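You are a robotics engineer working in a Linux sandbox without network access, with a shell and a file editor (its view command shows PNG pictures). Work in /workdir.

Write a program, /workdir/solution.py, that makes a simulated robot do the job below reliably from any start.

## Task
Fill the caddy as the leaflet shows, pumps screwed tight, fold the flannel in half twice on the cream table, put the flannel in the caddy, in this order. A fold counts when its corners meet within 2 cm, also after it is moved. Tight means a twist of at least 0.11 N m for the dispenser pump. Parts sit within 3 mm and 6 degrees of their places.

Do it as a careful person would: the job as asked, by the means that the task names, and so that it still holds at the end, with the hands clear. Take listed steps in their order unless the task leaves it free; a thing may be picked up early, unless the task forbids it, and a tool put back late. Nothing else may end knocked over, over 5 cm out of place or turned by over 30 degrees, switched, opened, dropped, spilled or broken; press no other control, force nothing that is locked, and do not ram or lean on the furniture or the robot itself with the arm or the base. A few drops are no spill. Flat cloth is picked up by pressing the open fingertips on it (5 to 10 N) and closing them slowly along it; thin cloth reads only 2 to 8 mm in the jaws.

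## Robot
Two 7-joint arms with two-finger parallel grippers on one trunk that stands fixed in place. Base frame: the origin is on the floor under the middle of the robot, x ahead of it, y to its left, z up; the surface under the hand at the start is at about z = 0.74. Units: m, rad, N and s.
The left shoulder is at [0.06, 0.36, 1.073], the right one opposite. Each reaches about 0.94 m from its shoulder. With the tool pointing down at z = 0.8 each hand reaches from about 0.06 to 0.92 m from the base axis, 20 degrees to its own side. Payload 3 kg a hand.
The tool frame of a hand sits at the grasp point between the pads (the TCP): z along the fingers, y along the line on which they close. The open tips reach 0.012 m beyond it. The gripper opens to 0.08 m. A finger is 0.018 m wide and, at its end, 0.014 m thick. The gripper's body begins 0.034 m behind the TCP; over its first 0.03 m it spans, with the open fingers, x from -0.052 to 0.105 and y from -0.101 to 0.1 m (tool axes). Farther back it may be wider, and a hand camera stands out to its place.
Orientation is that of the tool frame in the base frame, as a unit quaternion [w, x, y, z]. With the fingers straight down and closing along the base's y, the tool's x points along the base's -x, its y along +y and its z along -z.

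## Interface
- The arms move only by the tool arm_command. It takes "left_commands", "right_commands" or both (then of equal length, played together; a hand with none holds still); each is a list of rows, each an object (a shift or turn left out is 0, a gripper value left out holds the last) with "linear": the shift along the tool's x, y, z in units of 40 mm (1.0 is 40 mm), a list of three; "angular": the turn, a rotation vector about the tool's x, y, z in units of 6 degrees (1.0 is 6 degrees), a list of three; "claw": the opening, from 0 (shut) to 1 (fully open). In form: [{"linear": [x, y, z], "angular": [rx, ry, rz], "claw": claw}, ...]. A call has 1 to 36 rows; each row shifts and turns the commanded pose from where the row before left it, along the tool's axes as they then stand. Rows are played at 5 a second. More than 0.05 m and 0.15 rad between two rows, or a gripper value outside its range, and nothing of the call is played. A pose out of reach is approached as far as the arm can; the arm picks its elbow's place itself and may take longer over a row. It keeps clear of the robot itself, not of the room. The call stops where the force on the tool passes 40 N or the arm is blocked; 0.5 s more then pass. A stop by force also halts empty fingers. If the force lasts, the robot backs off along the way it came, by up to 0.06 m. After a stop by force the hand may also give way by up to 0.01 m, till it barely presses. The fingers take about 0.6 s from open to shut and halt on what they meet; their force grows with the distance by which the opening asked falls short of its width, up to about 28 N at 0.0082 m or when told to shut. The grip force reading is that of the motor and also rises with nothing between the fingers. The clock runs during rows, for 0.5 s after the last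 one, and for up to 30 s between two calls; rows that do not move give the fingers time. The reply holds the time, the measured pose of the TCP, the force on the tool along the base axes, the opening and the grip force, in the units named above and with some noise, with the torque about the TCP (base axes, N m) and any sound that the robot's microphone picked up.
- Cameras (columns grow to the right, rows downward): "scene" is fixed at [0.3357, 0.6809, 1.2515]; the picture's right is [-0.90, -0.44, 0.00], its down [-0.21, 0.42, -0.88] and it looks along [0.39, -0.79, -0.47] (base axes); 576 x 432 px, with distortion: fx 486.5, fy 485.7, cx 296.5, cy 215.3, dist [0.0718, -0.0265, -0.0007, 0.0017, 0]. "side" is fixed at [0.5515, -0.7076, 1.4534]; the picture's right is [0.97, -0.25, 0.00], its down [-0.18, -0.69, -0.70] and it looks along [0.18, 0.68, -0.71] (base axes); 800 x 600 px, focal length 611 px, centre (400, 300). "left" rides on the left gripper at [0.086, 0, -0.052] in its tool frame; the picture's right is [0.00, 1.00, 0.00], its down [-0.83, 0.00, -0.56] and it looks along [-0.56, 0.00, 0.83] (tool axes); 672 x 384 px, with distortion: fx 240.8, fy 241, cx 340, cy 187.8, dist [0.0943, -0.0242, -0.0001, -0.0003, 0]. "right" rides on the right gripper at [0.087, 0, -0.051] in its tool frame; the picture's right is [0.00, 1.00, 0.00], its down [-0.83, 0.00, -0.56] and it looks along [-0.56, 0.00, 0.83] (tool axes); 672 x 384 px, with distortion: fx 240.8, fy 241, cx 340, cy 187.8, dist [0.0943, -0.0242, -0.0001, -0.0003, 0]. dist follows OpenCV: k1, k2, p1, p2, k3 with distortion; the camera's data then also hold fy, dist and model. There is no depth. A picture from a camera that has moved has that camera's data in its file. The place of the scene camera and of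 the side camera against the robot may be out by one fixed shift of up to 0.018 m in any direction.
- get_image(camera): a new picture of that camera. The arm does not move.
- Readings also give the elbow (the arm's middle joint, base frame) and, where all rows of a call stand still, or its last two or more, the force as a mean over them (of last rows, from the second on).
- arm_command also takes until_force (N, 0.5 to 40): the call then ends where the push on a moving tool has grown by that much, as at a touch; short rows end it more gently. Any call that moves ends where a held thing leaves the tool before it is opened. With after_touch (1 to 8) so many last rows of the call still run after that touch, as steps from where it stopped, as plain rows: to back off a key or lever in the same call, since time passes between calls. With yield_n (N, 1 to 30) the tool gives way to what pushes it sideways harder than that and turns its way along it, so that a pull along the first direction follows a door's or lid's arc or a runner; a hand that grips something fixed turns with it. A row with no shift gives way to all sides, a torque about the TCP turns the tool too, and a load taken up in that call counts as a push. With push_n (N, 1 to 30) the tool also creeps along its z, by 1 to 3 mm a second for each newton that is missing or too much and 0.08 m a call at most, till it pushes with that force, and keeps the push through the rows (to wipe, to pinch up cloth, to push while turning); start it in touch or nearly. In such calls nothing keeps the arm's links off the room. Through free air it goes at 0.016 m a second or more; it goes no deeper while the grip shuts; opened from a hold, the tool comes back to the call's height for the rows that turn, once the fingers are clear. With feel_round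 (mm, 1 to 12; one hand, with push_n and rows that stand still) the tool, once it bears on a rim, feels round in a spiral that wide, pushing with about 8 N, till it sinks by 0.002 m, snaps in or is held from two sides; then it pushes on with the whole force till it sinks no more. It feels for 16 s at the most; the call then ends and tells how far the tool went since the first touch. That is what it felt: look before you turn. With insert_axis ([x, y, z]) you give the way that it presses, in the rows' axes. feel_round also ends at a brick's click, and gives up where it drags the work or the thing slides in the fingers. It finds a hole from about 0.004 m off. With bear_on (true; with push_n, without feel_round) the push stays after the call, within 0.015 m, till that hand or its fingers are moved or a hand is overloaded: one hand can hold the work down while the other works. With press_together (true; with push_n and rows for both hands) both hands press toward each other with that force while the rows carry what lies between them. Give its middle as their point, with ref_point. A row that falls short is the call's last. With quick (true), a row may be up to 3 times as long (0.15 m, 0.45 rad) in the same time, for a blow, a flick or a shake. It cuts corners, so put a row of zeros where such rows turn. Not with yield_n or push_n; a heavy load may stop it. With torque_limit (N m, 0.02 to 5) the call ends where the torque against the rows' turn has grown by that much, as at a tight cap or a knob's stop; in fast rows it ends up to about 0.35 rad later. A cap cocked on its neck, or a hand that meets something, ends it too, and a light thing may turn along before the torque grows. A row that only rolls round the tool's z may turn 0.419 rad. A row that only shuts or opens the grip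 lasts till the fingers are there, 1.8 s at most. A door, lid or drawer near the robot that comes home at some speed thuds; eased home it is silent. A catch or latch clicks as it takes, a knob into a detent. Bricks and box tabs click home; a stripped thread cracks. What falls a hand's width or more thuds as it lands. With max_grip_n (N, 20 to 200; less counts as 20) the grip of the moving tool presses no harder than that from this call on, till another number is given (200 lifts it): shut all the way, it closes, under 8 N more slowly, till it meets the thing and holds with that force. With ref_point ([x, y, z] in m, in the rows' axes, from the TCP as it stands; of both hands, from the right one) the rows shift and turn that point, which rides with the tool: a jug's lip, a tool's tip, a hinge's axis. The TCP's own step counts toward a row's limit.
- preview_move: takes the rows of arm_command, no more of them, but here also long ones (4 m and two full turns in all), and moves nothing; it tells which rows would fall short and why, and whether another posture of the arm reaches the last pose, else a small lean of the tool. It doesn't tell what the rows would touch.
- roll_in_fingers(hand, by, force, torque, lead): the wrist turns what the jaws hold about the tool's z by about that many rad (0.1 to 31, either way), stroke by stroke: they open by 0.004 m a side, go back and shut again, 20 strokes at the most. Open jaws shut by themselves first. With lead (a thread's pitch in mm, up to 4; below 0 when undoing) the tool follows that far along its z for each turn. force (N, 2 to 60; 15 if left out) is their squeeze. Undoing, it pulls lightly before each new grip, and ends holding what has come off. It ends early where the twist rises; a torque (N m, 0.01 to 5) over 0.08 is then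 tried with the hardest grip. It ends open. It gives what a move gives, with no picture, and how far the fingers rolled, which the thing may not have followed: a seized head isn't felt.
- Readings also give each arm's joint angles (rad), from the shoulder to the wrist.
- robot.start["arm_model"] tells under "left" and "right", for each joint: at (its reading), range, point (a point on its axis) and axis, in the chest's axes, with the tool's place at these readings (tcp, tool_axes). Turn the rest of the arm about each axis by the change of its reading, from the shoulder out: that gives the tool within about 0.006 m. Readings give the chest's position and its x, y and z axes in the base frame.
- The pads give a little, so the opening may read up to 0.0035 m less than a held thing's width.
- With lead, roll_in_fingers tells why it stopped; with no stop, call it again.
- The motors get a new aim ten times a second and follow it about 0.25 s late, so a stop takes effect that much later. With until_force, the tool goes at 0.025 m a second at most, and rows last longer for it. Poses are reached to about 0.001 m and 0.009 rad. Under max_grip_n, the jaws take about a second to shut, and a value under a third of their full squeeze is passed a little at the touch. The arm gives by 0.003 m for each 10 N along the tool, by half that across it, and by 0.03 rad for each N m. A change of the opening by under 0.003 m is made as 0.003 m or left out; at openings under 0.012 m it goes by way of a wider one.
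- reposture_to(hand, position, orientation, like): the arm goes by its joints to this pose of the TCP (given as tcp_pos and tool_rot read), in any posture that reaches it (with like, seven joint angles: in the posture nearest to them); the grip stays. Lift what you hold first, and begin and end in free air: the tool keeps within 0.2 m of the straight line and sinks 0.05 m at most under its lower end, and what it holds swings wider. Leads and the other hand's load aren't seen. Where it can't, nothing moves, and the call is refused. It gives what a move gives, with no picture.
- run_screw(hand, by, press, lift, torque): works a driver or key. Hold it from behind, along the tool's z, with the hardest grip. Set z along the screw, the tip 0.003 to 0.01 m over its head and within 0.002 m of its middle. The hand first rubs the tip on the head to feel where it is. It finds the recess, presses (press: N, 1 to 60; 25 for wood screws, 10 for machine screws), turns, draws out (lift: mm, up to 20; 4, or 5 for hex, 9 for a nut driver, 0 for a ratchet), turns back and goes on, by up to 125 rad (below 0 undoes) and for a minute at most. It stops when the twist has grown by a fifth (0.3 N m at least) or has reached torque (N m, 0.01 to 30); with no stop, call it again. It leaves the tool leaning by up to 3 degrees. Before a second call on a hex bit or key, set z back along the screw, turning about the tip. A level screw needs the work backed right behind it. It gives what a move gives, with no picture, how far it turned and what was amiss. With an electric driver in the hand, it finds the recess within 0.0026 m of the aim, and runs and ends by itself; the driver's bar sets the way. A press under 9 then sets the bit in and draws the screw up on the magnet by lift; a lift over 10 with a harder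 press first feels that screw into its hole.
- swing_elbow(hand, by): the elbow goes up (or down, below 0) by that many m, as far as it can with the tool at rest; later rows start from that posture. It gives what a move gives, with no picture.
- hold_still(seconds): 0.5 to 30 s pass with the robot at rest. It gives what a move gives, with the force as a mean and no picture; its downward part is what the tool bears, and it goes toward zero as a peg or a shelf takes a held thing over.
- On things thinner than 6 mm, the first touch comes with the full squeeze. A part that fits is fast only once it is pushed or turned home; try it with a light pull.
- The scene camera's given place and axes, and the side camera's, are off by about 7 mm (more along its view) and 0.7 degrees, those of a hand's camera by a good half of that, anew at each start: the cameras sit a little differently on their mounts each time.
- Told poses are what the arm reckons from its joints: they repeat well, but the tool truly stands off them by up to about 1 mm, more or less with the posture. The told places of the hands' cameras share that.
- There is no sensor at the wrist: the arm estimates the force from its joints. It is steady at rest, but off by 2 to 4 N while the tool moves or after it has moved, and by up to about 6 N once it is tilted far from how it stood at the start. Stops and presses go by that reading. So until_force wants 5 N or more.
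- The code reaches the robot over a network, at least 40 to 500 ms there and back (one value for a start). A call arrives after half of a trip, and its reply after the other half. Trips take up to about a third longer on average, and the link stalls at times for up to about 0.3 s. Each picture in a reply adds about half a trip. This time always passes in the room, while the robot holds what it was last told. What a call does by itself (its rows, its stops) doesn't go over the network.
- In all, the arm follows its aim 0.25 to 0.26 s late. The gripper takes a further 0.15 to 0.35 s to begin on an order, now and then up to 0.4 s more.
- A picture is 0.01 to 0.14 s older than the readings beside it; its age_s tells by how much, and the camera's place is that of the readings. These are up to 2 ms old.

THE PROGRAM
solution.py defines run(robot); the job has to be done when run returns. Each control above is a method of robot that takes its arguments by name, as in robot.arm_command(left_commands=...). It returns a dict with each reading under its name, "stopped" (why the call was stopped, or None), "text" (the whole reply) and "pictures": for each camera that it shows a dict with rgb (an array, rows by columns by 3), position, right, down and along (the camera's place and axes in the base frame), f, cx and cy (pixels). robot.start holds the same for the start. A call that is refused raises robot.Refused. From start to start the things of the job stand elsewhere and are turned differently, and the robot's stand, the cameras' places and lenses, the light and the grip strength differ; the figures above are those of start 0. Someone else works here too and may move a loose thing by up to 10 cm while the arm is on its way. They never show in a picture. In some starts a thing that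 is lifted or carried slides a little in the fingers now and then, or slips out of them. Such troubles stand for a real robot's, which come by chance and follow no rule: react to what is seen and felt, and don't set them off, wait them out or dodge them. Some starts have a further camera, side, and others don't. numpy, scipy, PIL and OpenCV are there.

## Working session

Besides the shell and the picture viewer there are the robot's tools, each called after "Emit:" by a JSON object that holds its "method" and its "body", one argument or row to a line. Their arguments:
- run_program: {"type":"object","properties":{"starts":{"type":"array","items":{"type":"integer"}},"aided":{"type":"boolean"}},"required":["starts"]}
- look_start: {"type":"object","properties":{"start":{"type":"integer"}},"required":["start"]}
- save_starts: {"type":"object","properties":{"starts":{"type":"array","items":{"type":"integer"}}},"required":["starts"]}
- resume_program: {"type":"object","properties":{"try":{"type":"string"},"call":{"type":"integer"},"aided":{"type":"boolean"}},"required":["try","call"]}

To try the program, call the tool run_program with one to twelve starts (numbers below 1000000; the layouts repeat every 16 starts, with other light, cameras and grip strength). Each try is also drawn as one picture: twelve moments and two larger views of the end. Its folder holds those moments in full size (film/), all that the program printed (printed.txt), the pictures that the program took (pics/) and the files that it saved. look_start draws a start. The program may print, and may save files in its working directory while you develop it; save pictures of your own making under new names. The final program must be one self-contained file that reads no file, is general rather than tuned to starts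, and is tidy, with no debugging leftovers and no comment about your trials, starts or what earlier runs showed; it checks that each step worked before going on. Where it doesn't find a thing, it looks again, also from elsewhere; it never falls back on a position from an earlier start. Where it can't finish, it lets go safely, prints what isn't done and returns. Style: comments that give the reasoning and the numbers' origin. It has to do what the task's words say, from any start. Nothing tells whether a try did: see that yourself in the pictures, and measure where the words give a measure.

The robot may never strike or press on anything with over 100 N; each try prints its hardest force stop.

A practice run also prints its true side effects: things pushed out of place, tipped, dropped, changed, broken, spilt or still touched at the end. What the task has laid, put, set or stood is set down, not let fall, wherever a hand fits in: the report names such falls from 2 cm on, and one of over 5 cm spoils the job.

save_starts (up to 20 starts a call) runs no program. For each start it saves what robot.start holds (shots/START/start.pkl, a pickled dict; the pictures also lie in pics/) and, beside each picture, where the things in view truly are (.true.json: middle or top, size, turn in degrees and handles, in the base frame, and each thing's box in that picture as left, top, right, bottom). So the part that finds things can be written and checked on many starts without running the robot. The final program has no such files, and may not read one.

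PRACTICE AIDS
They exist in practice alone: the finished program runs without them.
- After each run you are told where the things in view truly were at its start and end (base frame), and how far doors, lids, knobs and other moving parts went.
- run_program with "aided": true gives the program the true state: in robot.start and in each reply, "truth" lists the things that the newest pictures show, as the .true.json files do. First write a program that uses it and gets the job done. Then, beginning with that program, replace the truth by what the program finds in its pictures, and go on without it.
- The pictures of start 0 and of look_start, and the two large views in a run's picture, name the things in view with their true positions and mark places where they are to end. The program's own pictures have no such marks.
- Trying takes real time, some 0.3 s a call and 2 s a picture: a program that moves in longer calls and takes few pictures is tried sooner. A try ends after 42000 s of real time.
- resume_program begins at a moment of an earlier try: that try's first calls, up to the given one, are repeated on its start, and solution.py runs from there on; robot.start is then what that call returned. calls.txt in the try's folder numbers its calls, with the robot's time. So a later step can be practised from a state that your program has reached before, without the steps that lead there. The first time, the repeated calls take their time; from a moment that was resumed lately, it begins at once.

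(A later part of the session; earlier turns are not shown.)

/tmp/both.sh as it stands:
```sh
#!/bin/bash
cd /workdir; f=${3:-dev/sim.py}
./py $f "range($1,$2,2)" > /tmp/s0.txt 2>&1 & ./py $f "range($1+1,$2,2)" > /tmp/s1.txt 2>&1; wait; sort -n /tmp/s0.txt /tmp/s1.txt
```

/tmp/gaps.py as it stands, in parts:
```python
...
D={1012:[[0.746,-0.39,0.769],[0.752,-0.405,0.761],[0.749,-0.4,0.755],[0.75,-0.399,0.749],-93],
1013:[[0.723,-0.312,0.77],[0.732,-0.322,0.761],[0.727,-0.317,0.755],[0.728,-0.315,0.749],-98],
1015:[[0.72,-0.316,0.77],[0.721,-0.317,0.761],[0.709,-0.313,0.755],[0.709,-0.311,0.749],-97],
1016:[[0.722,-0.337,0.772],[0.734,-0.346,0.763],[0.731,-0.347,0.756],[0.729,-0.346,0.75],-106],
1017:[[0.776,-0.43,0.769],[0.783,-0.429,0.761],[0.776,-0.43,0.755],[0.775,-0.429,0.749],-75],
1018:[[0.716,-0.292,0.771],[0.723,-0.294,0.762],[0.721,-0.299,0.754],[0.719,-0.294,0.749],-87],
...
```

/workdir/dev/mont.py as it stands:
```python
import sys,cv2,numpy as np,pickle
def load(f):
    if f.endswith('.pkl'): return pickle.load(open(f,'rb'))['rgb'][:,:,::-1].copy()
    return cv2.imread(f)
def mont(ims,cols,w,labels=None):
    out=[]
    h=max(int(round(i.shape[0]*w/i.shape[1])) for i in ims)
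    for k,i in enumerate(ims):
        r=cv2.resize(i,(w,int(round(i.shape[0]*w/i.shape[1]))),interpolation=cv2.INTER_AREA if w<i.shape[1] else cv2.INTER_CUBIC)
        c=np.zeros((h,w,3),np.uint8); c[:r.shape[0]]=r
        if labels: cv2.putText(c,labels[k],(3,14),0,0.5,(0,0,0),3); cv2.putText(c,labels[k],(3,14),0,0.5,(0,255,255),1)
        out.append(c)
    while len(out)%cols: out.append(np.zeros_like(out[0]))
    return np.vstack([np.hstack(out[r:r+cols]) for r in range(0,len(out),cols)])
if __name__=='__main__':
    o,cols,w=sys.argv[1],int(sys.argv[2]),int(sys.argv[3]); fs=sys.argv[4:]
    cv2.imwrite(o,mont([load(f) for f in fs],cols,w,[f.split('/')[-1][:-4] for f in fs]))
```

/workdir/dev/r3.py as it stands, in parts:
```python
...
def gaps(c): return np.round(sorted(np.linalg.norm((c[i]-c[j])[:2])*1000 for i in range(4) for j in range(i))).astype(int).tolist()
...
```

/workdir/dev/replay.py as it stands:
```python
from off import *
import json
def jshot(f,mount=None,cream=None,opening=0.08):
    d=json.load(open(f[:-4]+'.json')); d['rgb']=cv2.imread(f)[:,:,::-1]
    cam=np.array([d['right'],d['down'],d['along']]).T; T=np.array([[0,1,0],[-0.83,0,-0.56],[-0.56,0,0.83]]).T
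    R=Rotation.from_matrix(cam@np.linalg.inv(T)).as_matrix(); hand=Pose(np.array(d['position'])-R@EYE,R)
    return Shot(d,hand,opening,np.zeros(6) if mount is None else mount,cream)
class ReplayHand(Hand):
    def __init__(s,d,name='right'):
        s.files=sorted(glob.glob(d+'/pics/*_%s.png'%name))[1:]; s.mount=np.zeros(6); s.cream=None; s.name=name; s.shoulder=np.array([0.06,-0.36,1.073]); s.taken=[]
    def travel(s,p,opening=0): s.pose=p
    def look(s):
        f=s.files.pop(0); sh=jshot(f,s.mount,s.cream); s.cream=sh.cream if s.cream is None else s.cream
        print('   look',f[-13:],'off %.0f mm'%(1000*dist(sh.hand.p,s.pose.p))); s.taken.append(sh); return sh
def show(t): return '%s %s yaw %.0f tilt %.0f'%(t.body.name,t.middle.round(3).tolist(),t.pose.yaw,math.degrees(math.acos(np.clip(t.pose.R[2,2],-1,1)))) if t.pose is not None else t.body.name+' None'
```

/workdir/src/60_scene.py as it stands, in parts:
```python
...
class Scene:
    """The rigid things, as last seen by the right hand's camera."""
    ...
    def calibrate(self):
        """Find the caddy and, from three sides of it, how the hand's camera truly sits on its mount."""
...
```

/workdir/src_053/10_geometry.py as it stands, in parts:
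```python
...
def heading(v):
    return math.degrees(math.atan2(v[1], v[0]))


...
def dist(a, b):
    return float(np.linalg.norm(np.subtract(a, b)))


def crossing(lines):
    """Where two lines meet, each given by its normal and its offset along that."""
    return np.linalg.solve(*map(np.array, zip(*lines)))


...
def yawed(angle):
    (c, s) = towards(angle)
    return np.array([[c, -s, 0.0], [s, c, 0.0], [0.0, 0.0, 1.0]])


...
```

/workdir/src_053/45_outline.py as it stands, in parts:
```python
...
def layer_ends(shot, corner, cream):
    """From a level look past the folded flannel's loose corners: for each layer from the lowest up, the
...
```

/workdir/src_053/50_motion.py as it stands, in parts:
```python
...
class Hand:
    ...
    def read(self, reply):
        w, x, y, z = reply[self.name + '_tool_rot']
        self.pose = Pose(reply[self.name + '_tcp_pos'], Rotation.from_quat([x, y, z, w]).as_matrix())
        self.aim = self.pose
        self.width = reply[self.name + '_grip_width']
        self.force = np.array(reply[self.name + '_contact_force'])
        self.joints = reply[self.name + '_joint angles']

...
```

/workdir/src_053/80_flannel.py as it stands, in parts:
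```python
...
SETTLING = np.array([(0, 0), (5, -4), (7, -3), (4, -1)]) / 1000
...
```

```bash
cd /workdir; cat src/50_motion.py; tail -62 runs/053_start1024/calls.txt | awk '{printf "%s %s %s | ", $1,$2,substr($4,1,3)}'; echo; tail -62 runs/053_start1025/calls.txt | awk '{printf "%s %s %s | ", $1,$2,substr($4,1,3)}'; echo; ls runs/053_start1024/pics/*.png | tail -22 | xargs -n1 basename | tr '\n' ' '
```

```text
# ---------------------------------------------------------------------------------------------
# Moving the arms
# ---------------------------------------------------------------------------------------------
WIDE = 0.08                          # the gripper's full opening
TIP = 0.012                          # how far the fingertips reach beyond the TCP
ROW_SHIFT, ROW_TURN = 0.048, 8.0     # just under a row's limits of 0.05 m and 0.15 rad
EYE, EYE_AXIS = np.array([0.086, 0.0, -0.052]), unit([-0.56, 0.0, 0.83])
EYE_TILT = 34.0                      # the angle between the camera's axis and the fingers
# The hand above the fingers: its slim body, the box on its back and the camera on its stalk.
HAND_BODY = np.vstack([shell([-0.032, -0.103, -0.09], [0.032, 0.103, -0.034]),
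                       shell([-0.052, -0.045, -0.11], [-0.032, 0.045, -0.05]),
                       shell([0.04, -0.02, -0.09], [0.106, 0.02, -0.034])])
CRUISE = TABLE + 0.15                # over all that stands on the table: a fitted pump is 0.135 high


@functools.lru_cache(maxsize=32)
def gripper(opening):
    """Points all over the hand, in the tool's frame. Above the pads the fingers splay outward."""
    y = opening / 2
    finger = np.vstack([shell([-0.009, y, -0.012], [0.009, y + 0.015, TIP]),
                        shell([-0.012, y + 0.005, -0.034], [0.012, y + 0.026, -0.012])])
    return np.vstack([finger, finger * [1, -1, 1], HAND_BODY])


def viewpoint(target, yaw, tilt, distance, roll=0.0):
    """The hand's pose that has its camera look at the target along `yaw`, `tilt` off the vertical."""
    R = tool(yaw, tilt - EYE_TILT)
    sight = R @ EYE_AXIS
    R = rotation(sight * math.radians(roll)) @ R
    return Pose(target - distance * sight - R @ EYE, R)


class Hand:
    """One arm with its gripper and camera, as last read."""

    def __init__(self, arms, name):
        self.arms, self.name = arms, name
        start = arms.robot.start
        self.shoulder = np.add(start['chest position'], start['arm_model'][name]['point'][1])
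        self.mount, self.cream = np.zeros(6), None
        self.read(start)
        self.first_joints = list(self.joints)

    def read(self, reply):
        w, x, y, z = reply[self.name + '_tool_rot']
        self.pose = Pose(reply[self.name + '_tcp_pos'], Rotation.from_quat([x, y, z, w]).as_matrix())
        self.aim = self.pose
        self.width = reply[self.name + '_grip_width']
        self.force = np.array(reply[self.name + '_contact_force'])
        self.joints = reply[self.name + '_joint angles']

    def outward(self, p):
        return heading(np.subtract(p[:2], self.shoulder[:2]))

    def stretch(self, pose):
        """From shoulder to wrist. By arm_model the wrist is 0.207 behind the TCP and 0.088 aside."""
        z = pose.R[:, 2]
        arm = pose.p - 0.207 * z - self.shoulder
        return math.hypot(arm @ z, np.linalg.norm(arm - (arm @ z) * z) - 0.088)

    def twist(self, pose):
        """The hand's yaw against the arm, which is what the last joint has to give."""
        z = pose.R[:, 2]
        upright = rotation(np.cross(z, -UP) / np.sinc(math.acos(np.clip(-z[2], -1, 1)) / math.pi)) @ pose.R
        return wrap(heading(-upright[:, 0]) - self.outward(pose.p))

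    def reaches(self, pose):
        # The elbow's stop leaves 0.70 m to the wrist. The last joint gives 119 degrees toward the
        # arm's own side and 209 the other way.
        inward = self.twist(pose) * -np.sign(self.shoulder[1])
        return self.stretch(pose) < 0.697 and -113 < inward < 150

    def leaning(self, p, yaw, toward=None, least=0.0):
        """The pose at p with the least lean that is within the arm's reach."""
        toward = self.outward(p) if toward is None else toward
        for lean in np.arange(least, 60.0, 2.0):
            pose = Pose(p, tool(yaw, lean, toward))
            if self.stretch(pose) < 0.695:
                break
        return pose

    def move(self, *poses, **options):
        return self.arms.move({self: poses}, **options)

    def route(self, start, end):
        """The poses that lead from one to the other; a wide turn must go the way the wrist can."""
        twists = self.twist(start), self.twist(end)
        middle = (start.p + end.p) / 2
        turn = [self.leaning(middle, self.outward(middle) + np.mean(twists))]
        return turn * int(np.ptp(twists) > 140) + [end]

    def overhead(self, pose):
        """The pose raised till the whole hand is at cruising height, as near as the arm reaches."""
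        pose = pose.shifted(UP * max(0.0, CRUISE - pose.points(gripper(WIDE))[:, 2].min()))
        while self.stretch(pose) > 0.695:
            pose = pose.shifted(at(towards(self.outward(pose.p)) * -0.003, 0.0))
        return pose

    def travel(self, pose, opening=WIDE):
        """Go up, across and down to a pose with the empty hand; the fingers move only once it is up."""
        up, over = self.overhead(self.pose), self.overhead(pose)
        if dist(up.p, self.pose.p) > 0.002:
            self.arms.insist(self.move(up))
        self.arms.insist(self.move(*self.route(up, over), pose, opening=opening, settle=1))

    def untwist(self):
        """Close to its shoulder the arm may slip into the mirrored posture, with the first and third
        joint wound against each other and no room left. High over the table, that is undone."""
        if abs(self.joints[0] - self.joints[2]) > 2.4 or self.joints[1] < -0.8:
            x, y, z, w = Rotation.from_matrix(self.pose.R).as_quat().tolist()
            self.arms.call('reposture_to', hand=self.name, position=self.pose.p.tolist(), orientation=[w, x, y, z],
                           like=self.first_joints)

    def grip(self, opening):
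        self.arms.grip([self], opening)

    def look(self):
        """A picture. Exposure varies from one to the next, so in glare the best of several is kept."""
        shots = []
        while not shots or (shots[-1].glare > 0.25 and len(shots) < 7):
            picture = self.arms.robot.get_image(camera=self.name)['pictures'][self.name]
            shots.append(Shot(picture, self.pose, self.width, self.mount, self.cream))
        shot = min(shots, key=lambda shot: shot.glare)
        self.cream = shot.cream if self.cream is None else self.cream
        return shot


class Arms:
    """Turns poses into rows of arm_command and keeps the readings."""

    def __init__(self, robot):
        self.robot, self.stopped = robot, None
        self.left, self.right = self.hands = Hand(self, 'left'), Hand(self, 'right')

    def call(self, control, **arguments):
        reply = getattr(self.robot, control)(**arguments)
        self.stopped = reply.get('stopped')
        for hand in self.hands:
            hand.read(reply)
        return reply

    def play(self, paths, openings, pressing=False, **options):
        """Play one pose and one opening (or None) a row for each hand. Tells whether they arrived.

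        Rows count from the commanded pose. In free air that is the measured one; a hand that
        is `pressing` stands off it by what the arm gives, so its aim is remembered.
        """
        for first in range(0, len(openings), 36):
            commands = {}
            for hand, path in paths.items():
                rows, before = [], hand.aim
                for pose, opening in zip(path[first:first + 36], openings[first:first + 36]):
                    row = {'linear': (before.local(pose.p) / 0.04).tolist(),
                           'angular': (rotvec(before.R.T @ pose.R) / math.radians(6)).tolist()}
                    rows.append(row if opening is None else {**row, 'claw': float(np.clip(opening / WIDE, 0, 1))})
                    before = pose
                commands[hand.name + '_commands'] = rows
            ends = {hand: path[:first + 36][-1] for hand, path in paths.items()}
            self.call('arm_command', **commands, **options)
            if self.stopped or any(dist(hand.pose.p, end.p) > 0.009 or hand.pose.angle_to(end) > 5
                                   for hand, end in ends.items()):
                return False
            for hand, end in ends.items():
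                hand.aim = end if pressing else hand.pose
        return True

    def move(self, routes, speed=0.24, turn=ROW_TURN, opening=None, settle=0, **options):
        """Go straight from pose to pose, all hands in step."""
        paths = {hand: [hand.aim] for hand in routes}
        for stage in zip(*routes.values()):
            legs = [(hand, path[-1], pose) for (hand, path), pose in zip(paths.items(), stage)]
            count = math.ceil(max(max(dist(a.p, b.p) / min(speed / 5, ROW_SHIFT), a.angle_to(b) / turn, 1e-6)
                                  for _, a, b in legs))
            for hand, a, b in legs:
                paths[hand] += [a.between(b, k / count) for k in range(1, count + 1)]
        paths = {hand: path[1:] + path[-1:] * settle for hand, path in paths.items()}
        return self.play(paths, [opening] * len(next(iter(paths.values()))), **options)

    def insist(self, arrived):
        if not arrived:
            raise Trouble(self.stopped or 'an arm fell short of its aim')

    def grip(self, hands, opening):
        aims = [hand.aim for hand in hands]
        self.play({hand: [hand.aim] for hand in hands}, [opening])
        if not self.stopped:
            for hand, aim in zip(hands, aims):
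                hand.aim = aim


188 539.5 arm | 189 539.6 get | 190 540.0 get | 191 542.3 arm | 192 542.5 get | 193 542.8 get | 194 544.2 arm | 195 546.1 arm | 196 550.4 arm | 197 550.6 get | 198 552.6 arm | 199 552.8 get | 200 554.2 arm | 201 555.5 arm | 202 558.4 arm | 203 559.5 arm | 204 560.6 arm | 205 563.9 arm | 206 564.0 get | 207 565.7 arm | 208 567.6 arm | 209 569.0 arm | 210 571.1 arm | 211 571.3 get | 212 574.4 arm | 213 579.0 arm | 214 579.2 get | 215 581.0 arm | 216 581.2 get | 217 582.8 arm | 218 586.5 arm | 219 587.8 arm | 220 591.1 arm | 221 591.3 get | 222 594.5 arm | 223 597.2 arm | 224 597.4 get | 225 600.5 arm | 226 600.6 get | 227 605.2 arm | 228 606.9 arm | 229 609.6 arm | 230 610.8 arm | 231 612.1 arm | 232 615.6 arm | 233 621.2 arm | 234 621.4 get | 235 625.0 arm | 236 626.6 arm | 237 628.3 arm | 238 631.4 arm | 239 633.8 arm | 240 636.7 arm | 241 642.6 arm | 242 645.9 arm | 243 647.2 arm | 244 649.0 arm | 245 650.1 arm | 246 653.6 arm | 247 653.8 get | 248 655.3 arm | 249 657.4 arm | 
169 491.8 arm | 170 491.9 get | 171 492.2 get | 172 494.3 arm | 173 494.4 get | 174 494.7 get | 175 496.0 arm | 176 497.9 arm | 177 502.0 arm | 178 502.2 get | 179 504.1 arm | 180 504.3 get | 181 505.6 arm | 182 506.8 arm | 183 509.9 arm | 184 510.9 arm | 185 512.0 arm | 186 515.2 arm | 187 515.4 get | 188 516.7 arm | 189 518.5 arm | 190 520.0 arm | 191 522.0 arm | 192 522.2 get | 193 525.1 arm | 194 529.5 arm | 195 529.6 get | 196 531.4 arm | 197 531.5 get | 198 533.0 arm | 199 536.7 arm | 200 537.9 arm | 201 542.0 arm | 202 542.1 get | 203 546.0 arm | 204 548.7 arm | 205 548.8 get | 206 551.7 arm | 207 551.9 get | 208 556.5 arm | 209 558.4 arm | 210 561.0 arm | 211 562.0 arm | 212 563.3 arm | 213 566.7 arm | 214 572.2 arm | 215 572.3 get | 216 575.6 arm | 217 577.3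 arm | 218 578.9 arm | 219 582.0 arm | 220 584.5 arm | 221 587.4 arm | 222 593.3 arm | 223 596.7 arm | 224 598.0 arm | 225 599.6 arm | 226 600.7 arm | 227 604.5 arm | 228 604.7 get | 229 606.0 arm | 230 608.3 arm | 
190_left.png 200_left.png 202_left.png 203_right.png 214_left.png 216_left.png 217_right.png 225_left.png 227_right.png 229_left.png 230_right.png 234_left.png 236_left.png 243_left.png 249_left.png 252_right.png 254_right.png 259_left.png 262_right.png 265_right.png 273_right.png 287_right.png 
```

```bash
cd /workdir; cat > /tmp/p4.py <<'E'
from replay import *
import sys,io,contextlib
src=open('/tmp/gaps.py').read(); exec(src[:src.index('A=[]')])
for k in eval(sys.argv[1]):
    d=glob.glob('runs/05[23]_start%d'%k)
    if not d: continue
    H=ReplayHand(d[0]); sc=Scene(H)
    with contextlib.redirect_stdout(io.StringIO()): sc.calibrate()
    lv=[]
    for f in sorted(glob.glob(d[0]+'/pics/*_right.png')):
        j=json.load(open(f[:-4]+'.json'))
        if abs(j['along'][2])<0.15: lv.append(f)
    out=[]
    for a,b in zip(lv[::2],lv[1::2]):
        S=[jshot(f,H.mount,H.cream) for f in (a,b)]
        cs=[s.told.xy+0.16*s.told.R[:2,2] for s in S]; corner=np.mean(cs,0); inward=heading(S[0].told.R[:,2])+18
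        try:
            planes=[layer_ends(s,corner,H.cream) for s in S]
            c=np.array([crossing(l) for l in zip(*planes)])@yawed(inward)[:2,:2]
            g=[1000*max(dist(p,q) for p,q in itertools.combinations(four,2)) for four in (c,c+SETTLING)]
            out.append('est '+' '.join('%3.0f%4.0f |'%tuple(p) for p in (c[1:]-c[0])*1000)+' %2.0f %2.0f'%tuple(g))
        except Trouble as e: out.append(str(e))
    t=''
    if k in D:
        v=D[k]; c=np.array(sorted(v[:4],key=lambda p:p[2]))*1000; r=(c[:,:2]-c[0,:2])@yawed(v[4]+90)[:2,:2]
        t='  end '+' '.join('%3.0f%4.0f |'%tuple(p) for p in r[1:])+' %2.0f'%max(dist(p,q) for p in r for q in r)
    for o in out[:-1]: print(k,o,'(refolded)')
    if out: print(k,out[-1],t,flush=True)
E
/tmp/both.sh 1000 1028 /tmp/p4.py; python3 - <<'E'
import sys; sys.path.insert(0,'/workdir/dev')
import cv2,glob
from mont import mont
fs=sorted(glob.glob('/workdir/runs/053_start1024/pics/*.png')); fs=[f for f in fs if 'left' in f or 'right' in f][-12:]
cv2.imwrite('/workdir/v/a.png',mont([cv2.imread(f) for f in fs],3,560,[f[-13:] for f in fs]))
E
```

```text
1000 est  -7   2 | -13  14 | -13   6 | 19 14 
1001 est  -5   3 |   1   2 |  -7   5 |  9 13 
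1002 est   0   6 |   2  10 | -10  10 | 14 14 
1002 est   4   7 |  -0  19 |  -9  16 | 19 19 (refolded)
1002 est  -2  10 |   7   2 |   0  -3 | 14 14 (refolded)
1003 est  -8  -1 |  -9   1 | -12   1 | 12  8 
1004 est  -6   0 |  -5   3 | -12   4 | 12 10 
1005 est  -8   2 |  -7  -4 | -10   3 | 10 10 
1006 est  -9   7 |  -5   9 |  -8   2 | 12  7 
1007 est  -6   1 |  -1  -6 |  -7  -2 |  9 11 
1009 est  -6  -0 |  -2   5 |  -1  -2 |  7  8 
1010 est  -7   1 |  -2  -0 | -10   2 | 10 11 
1011 est -10   3 |  -3   7 | -10   5 | 11 10 
1012 est  -9   3 |  -8  -1 | -11   7 | 13 12   end  -1  -1 |   2  -6 |  -4   9 | 16
1013 est  -4   1 |  -1  -1 |  -6   2 |  6 10   end  -1  -2 |   5  -6 |  -5   2 | 13
1015 est -12   6 |  -1   3 |  -0  -0 | 13 13   end   0  -2 |  13  -4 |  12  -4 | 13
1016 est  -3   1 |   2   4 |   0  -3 |  7  9   end   2  -0 |   5   1 |  -9   7 | 15
1017 est  -1   1 |   2   0 |  -1   0 |  4 10   end   1  -1 |   8  -2 |   1  -1 |  8
1018 est  -7   1 |  -5   7 | -10   4 | 11  9   end   2  -5 |   4  -0 |  -3   2 |  9
1019 est   0   2 |   0  10 |  -5   4 | 10 10   end   6  -4 |  13   0 |  -2   7 | 16
1019 est  26   0 |  12  -2 |  17  10 | 26 31 (refolded)
1024 est  -2   4 |   3   2 |  -9   8 | 13 16   end  13  -1 |  20  -6 |   3   6 | 21
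1025 est  -1   2 |   5   2 |  -4   2 |  9 12   end   1  -0 |  12  -4 |  -5   5 | 19
1026 est -11   3 | -12   6 | -16   4 | 16 12   end   3  -3 |   5  -4 |  -3  -1 |  8
1027 est  -4  -1 |  -3   3 |  -8   1 |  8  8   end   2  -5 |   2  -1 |  -2  -0 |  6
```

View /workdir/v/a.png

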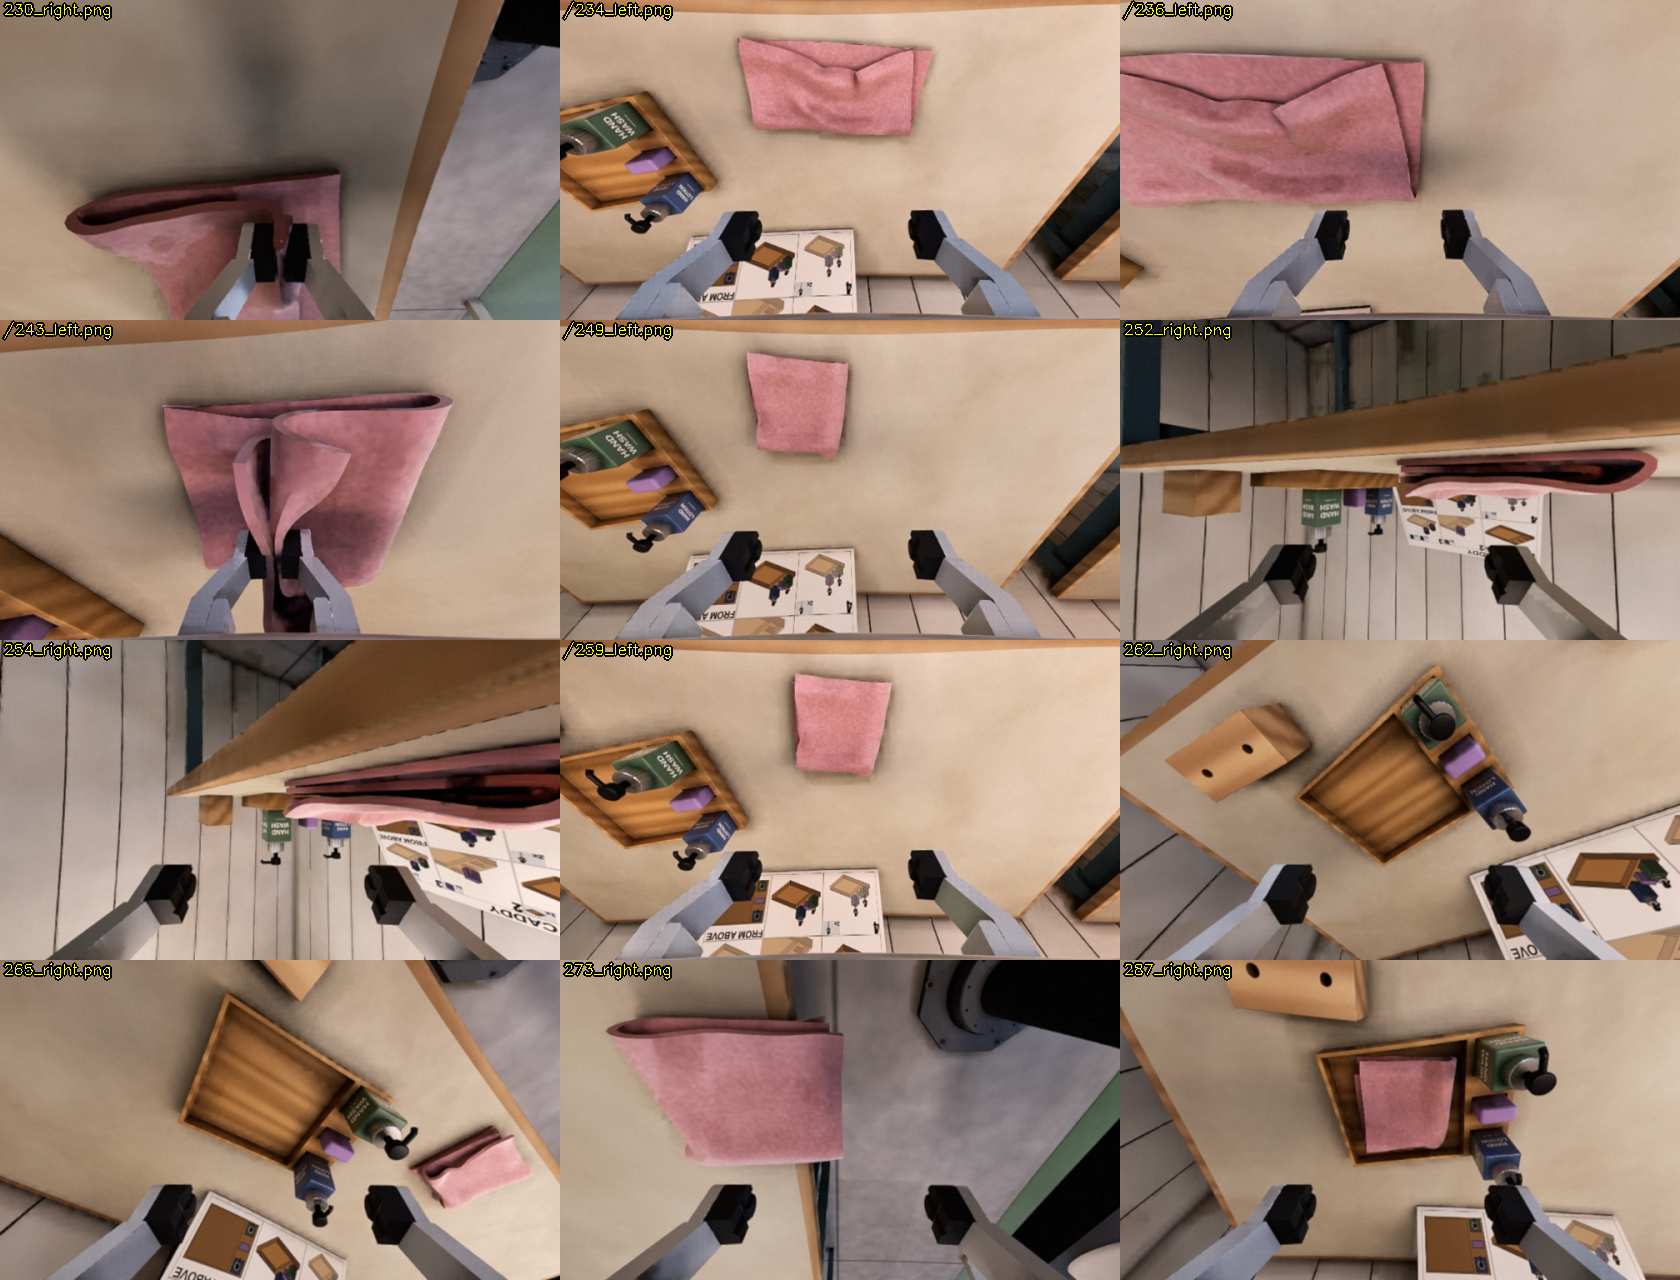

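```bash
cd /workdir; ls dev/*sim* dev/*fall* 2>/dev/null; grep -l "prep" dev/*.py /tmp/*.py; for f in $(grep -l "from sim import" dev/*.py /tmp/*.py); do echo "== $f"; cat $f; done | head -90; nproc
```

```text
dev/sim.py
dev/simcloth.py
dev/simfall.py
dev/simfall.py
dev/simrect.py
dev/simredo.py
dev/sim.py
dev/simfall.py
== dev/simcloth.py
from sim import *
import off
d='/workdir/runs/011_start%s/'%sys.argv[1]; M=pickle.load(open(d+'mounts.pkl','rb'))
seq=iter('heap heap heap brought a0hl a0hr spread0 bhl bhr halfl halfr nearl nearr fold1 chl arc2 fold2 fold2 brink end'.split())
def look(h):
    t=next(seq)
    if t=='brink': return load('/workdir/runs/033_start0/shot_t1c.pkl',pickle.load(open('/workdir/runs/033_start0/mounts.pkl','rb'))['right'])
    s=load(d+f'shot_{t}.pkl',M[h.name]); assert s.raw['cam']==h.name,t
    print(t,'pose diff',(h.pose.p-s.hand.p)*1000,round(h.pose.angle_to(s.hand),1)); return s
Hand.look=look
k=int(sys.argv[1])%16; st=Stub(k); A=st.A=Arms(st); sc=st.sc=Scene(A.right); st.sliding=True; st.w=0.007
sc.caddy.pose=layout(k)[0]; sc.lotion.pose=sc.caddy.pose@Pose.standing(POCKET_X,POCKET_Y,0,FLOOR); sc.load=[sc.lotion]
F=Folding(A,sc); F.keep_clear(F.overview()); print(sc.room(np.array([[0.77,0.28,0.76]])),sc.room(np.array([[0.77,0.0,0.76]])))
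W=Stowing(F); F.fold(); W.stow(); W.check_in_tray(); print(st.notes,st.s['time'])
== dev/simfall.py
from sim import *
def prep(k):
    def f(sc):
        r=np.random.RandomState(k); which=k%4; t=[sc.soap,sc.wash,sc.lotion,sc.pumps[0]][which]
        if which>0: sc.soap.pose=sc.caddy.pose@Pose.standing(POCKET_X,0,0,FLOOR)
        if which>1: sc.wash.pose=sc.caddy.pose@Pose.standing(POCKET_X,-POCKET_Y,0,FLOOR)
        if which>2: sc.lotion.pose=sc.caddy.pose@Pose.standing(POCKET_X,POCKET_Y,0,FLOOR)
        A=[a for a in ATTITUDES[t.body] if a is not ON_END]
        while True:
            xy=np.array([r.uniform(.6,.88),r.uniform(-.42,0.0)]); t.pose=resting(t.body,yawed(r.uniform(0,360))@A[r.randint(len(A))],xy,TABLE+FLOOR*sc.caddy.under(at(xy,0)))
            P=t.pose.points(t.body.skin)
            if min(o.gap(P+[0,0,0.004]) for o in sc.known(t))>0.003 and P[:,0].min()>0.57: break
        print(k,'   fallen',t.body.name,xy,'top',round(heading(t.pose.R[:,2])),'in' if sc.caddy.under(at(xy,0)) else '')
    return f
import sim; L0=sim.layout; sim.layout=lambda k:L0((k//4*5+k)%16)
for k in eval(sys.argv[1]): one(k,prep(k))
== dev/simrect.py
# kinematic dry run of the cloth steps on synthetic rectangles
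from sim import *
import sim
def rect(x0,x1,y0,y1):
    o=Outline.__new__(Outline); c=np.array([[x0,y0],[x1,y0],[x1,y1],[x0,y1]])
    o.points=np.vstack([np.linspace(a,b,round(dist(a,b)/PITCH),endpoint=False) for a,b in zip(c,np.roll(c,-1,0))]); o.seen=np.ones(len(o.points),bool)
    o.area=(x1-x0)*(y1-y0); o.middle=c.mean(0); o.yaw=0; o.sides=np.sort([x1-x0,y1-y0]); return o
def setup(k):
    st=Stub(k); A=st.A=Arms(st); sc=st.sc=Scene(A.right); st.sliding=True; st.w=0.007
    sc.caddy.pose=layout(k)[0]; return st,A,sc,Folding(A,sc)
== dev/simredo.py
from sim import *
import off
d='/workdir/runs/044_start200/'; M=pickle.load(open(d+'mounts.pkl','rb'))
seq=iter('024 a_90 a_88 028 029 031'.split())
def look(h):
    t=next(seq); s=load(d+f'shot_{t}.pkl',M[s_cam(t)]); h.cream=s.cream if h.cream is None else h.cream
    print(t,s.raw['cam'],h.name,'pose diff',(h.pose.p-s.hand.p)*1000,round(h.pose.angle_to(s.hand),1)); return s
def s_cam(t): return pickle.load(open(d+f'shot_{t}.pkl','rb'))['cam']
Hand.look=look
st=Stub(0); A=st.A=Arms(st); sc=st.sc=Scene(A.right); st.sliding=True; st.w=0.007
F=Folding(A,sc); F.folds=2; F.steps=[F.second_fold]; o=F.overview(); print(F.corners_meet(o)); F.steps.append(F.next_step(o)); F.steps[-1](o); o=F.overview(); s=F.next_step(o); print(s.__name__); s(o); print(st.notes)
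== dev/top.py
from sim import *
def top(sc,extra=()):
    im=np.full((420,520,3),255,np.uint8); P=lambda p:(int((0.25-p[1])*600),int((1.1-p[0])*600))
    cv2.line(im,P((0.565,1)),P((0.565,-1)),(0,0,0)); cv2.line(im,P((0.95,1)),P((0.95,-1)),(200,200,200))
    cv2.circle(im,P(sc.hand.shoulder),int(0.77*600),(0,0,255))
    for t in sc.known()+list(extra):
        c={'wood':(0,100,200),'purple':(160,0,160),'blue':(255,0,0),'green':(0,160,0),'black':(0,0,0)}[t.body.colour]
        for s in t.body.solids: cv2.polylines(im,[cv2.convexHull(np.array([P(p) for p in t.pose.points(s.corners)]))],True,c)
    return im
if __name__=='__main__':
    ims=[]
    for k in range(16):
        st=Stub(k); A=Arms(st); sc=Scene(A.right)
        for t,p in zip(sc.things,layout(k)): t.pose=p
        ims.append(top(sc)[40:360,100:520])
    save(ims,4,420,[str(k) for k in range(16)])
== /tmp/a.py
from sim import *
import off
for f in ('020_start118/shot_038','020_start118/shot_046','020_start118/shot_048','025_start37/shot_014','028_start37/shot_009','028_start37/shot_024'):
    s=load('/workdir/runs/'+f+'.pkl'); Hand.look=lambda h:s
    st=Stub(0); A=st.A=Arms(st); sc=st.sc=Scene(A.right); st.sliding=True; st.w=0.007; F=Folding(A,sc); o=Outline(s); r=[]
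    for i in range(3):
        F.steps.append(F.lay_anew)
        try: F.lay_anew(o); r.append('ok')
        except Trouble as e: r.append(str(e))
    try: F.drag_out(o); r.append('ok')
    except Trouble as e: r.append(str(e))
    print(f,F.next_step(o).__name__,r,len(st.notes),[n for n in st.notes if n[0]!='FAR' or n[2]>0.699 or abs(n[3])>135][:3])
== /tmp/ends.py
from sim import *
import sim
out={}
pb=Filling.put_back
2
```

```bash
cd /workdir; python3 - <<'E'
for d in ('053_start1024','052_start1008'):
    L=[l.split() for l in open('/workdir/runs/%s/calls.txt'%d) if l[0].isdigit()]
    p=0;o=[]
    for l in L:
        t=float(l[1]); o.append(('%s:%.1f'%(l[0],t-p) if l[3][0]=='a' else 'G' if l[3][0]=='g' else l[3][:4]+'%.0f'%(t-p))); p=t
    print(d,' '.join(o[26:195]))
E
```

```text
053_start1024 G 28:3.9 G 30:3.0 G 32:2.1 33:3.7 G 35:2.4 G 37:2.4 G 39:3.7 40:10.0 G 42:3.0 43:1.3 44:3.1 45:1.3 46:1.3 47:2.3 G 49:3.0 G 51:3.9 G 53:3.1 54:1.8 55:1.3 56:3.9 G 58:1.3 59:2.5 60:1.1 61:1.3 62:1.3 G 64:4.3 G 66:3.0 67:1.8 68:1.4 69:3.8 G 71:1.3 72:2.5 73:1.1 74:1.1 75:1.3 G 77:4.6 G 79:3.3 80:1.8 81:2.3 82:5.1 G 84:1.3 85:2.5 86:1.1 87:1.9 88:2.5 G 90:3.8 G 92:3.2 93:1.7 94:2.9 95:1.3 96:1.3 97:2.1 G 99:3.1 G 101:3.5 G 103:3.1 104:1.2 105:2.3 106:1.3 107:1.3 108:4.7 G 110:3.0 G 112:3.0 G 114:3.2 115:1.1 116:2.2 117:3.5 G 119:1.5 120:4.1 roll65 roll25 123:1.2 124:1.1 125:1.7 G 127:4.3 G 129:3.2 130:1.8 131:2.1 132:3.3 G 134:1.4 135:4.1 roll66 roll23 138:1.3 139:1.1 140:1.5 G 142:5.9 G 144:3.0 145:1.3 146:4.5 147:1.3 148:1.3 149:2.3 G 151:3.0 G 153:3.1 G 155:2.8 G 157:1.7 158:1.8 159:2.9 160:1.5 161:1.1 162:6.6 163:2.7 164:4.1 G 166:3.4 G G 169:1.4 170:1.3 171:2.9 172:1.1 173:1.0 174:4.5 175:4.3 176:1.7 177:4.2 G 179:3.2 G G 182:1.4 183:1.3 184:2.9 185:1.1 186:1.1 187:4.5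 188:4.7 G G 191:2.3 G G 194:1.4 195:1.9
052_start1008 27:2.7 G 29:2.8 G 31:3.9 32:29.0 G 34:3.4 35:1.5 36:3.1 37:1.3 38:1.5 39:2.5 G 41:3.3 G 43:5.9 G 45:3.5 46:2.0 47:1.7 48:5.1 G 50:1.6 51:2.7 52:1.5 53:1.5 54:2.1 G 56:4.0 G 58:3.5 59:2.0 60:1.6 61:4.1 G 63:1.6 64:2.8 65:1.5 66:1.3 67:1.5 G 69:8.8 G 71:3.5 72:1.5 73:3.9 74:1.5 75:1.5 76:2.3 G 78:3.3 G 80:3.8 G 82:3.6 83:1.9 84:3.9 85:1.5 86:1.5 87:4.1 G 89:3.3 G 91:4.4 G 93:3.6 94:2.0 95:1.5 96:4.8 G 98:1.7 99:2.8 100:1.5 101:1.3 102:1.9 G 104:3.6 G 106:3.4 107:2.2 108:2.4 109:4.7 G 111:1.8 112:4.3 roll66 roll25 115:1.5 116:1.3 117:1.7 G 119:16.4 120:3.1
```

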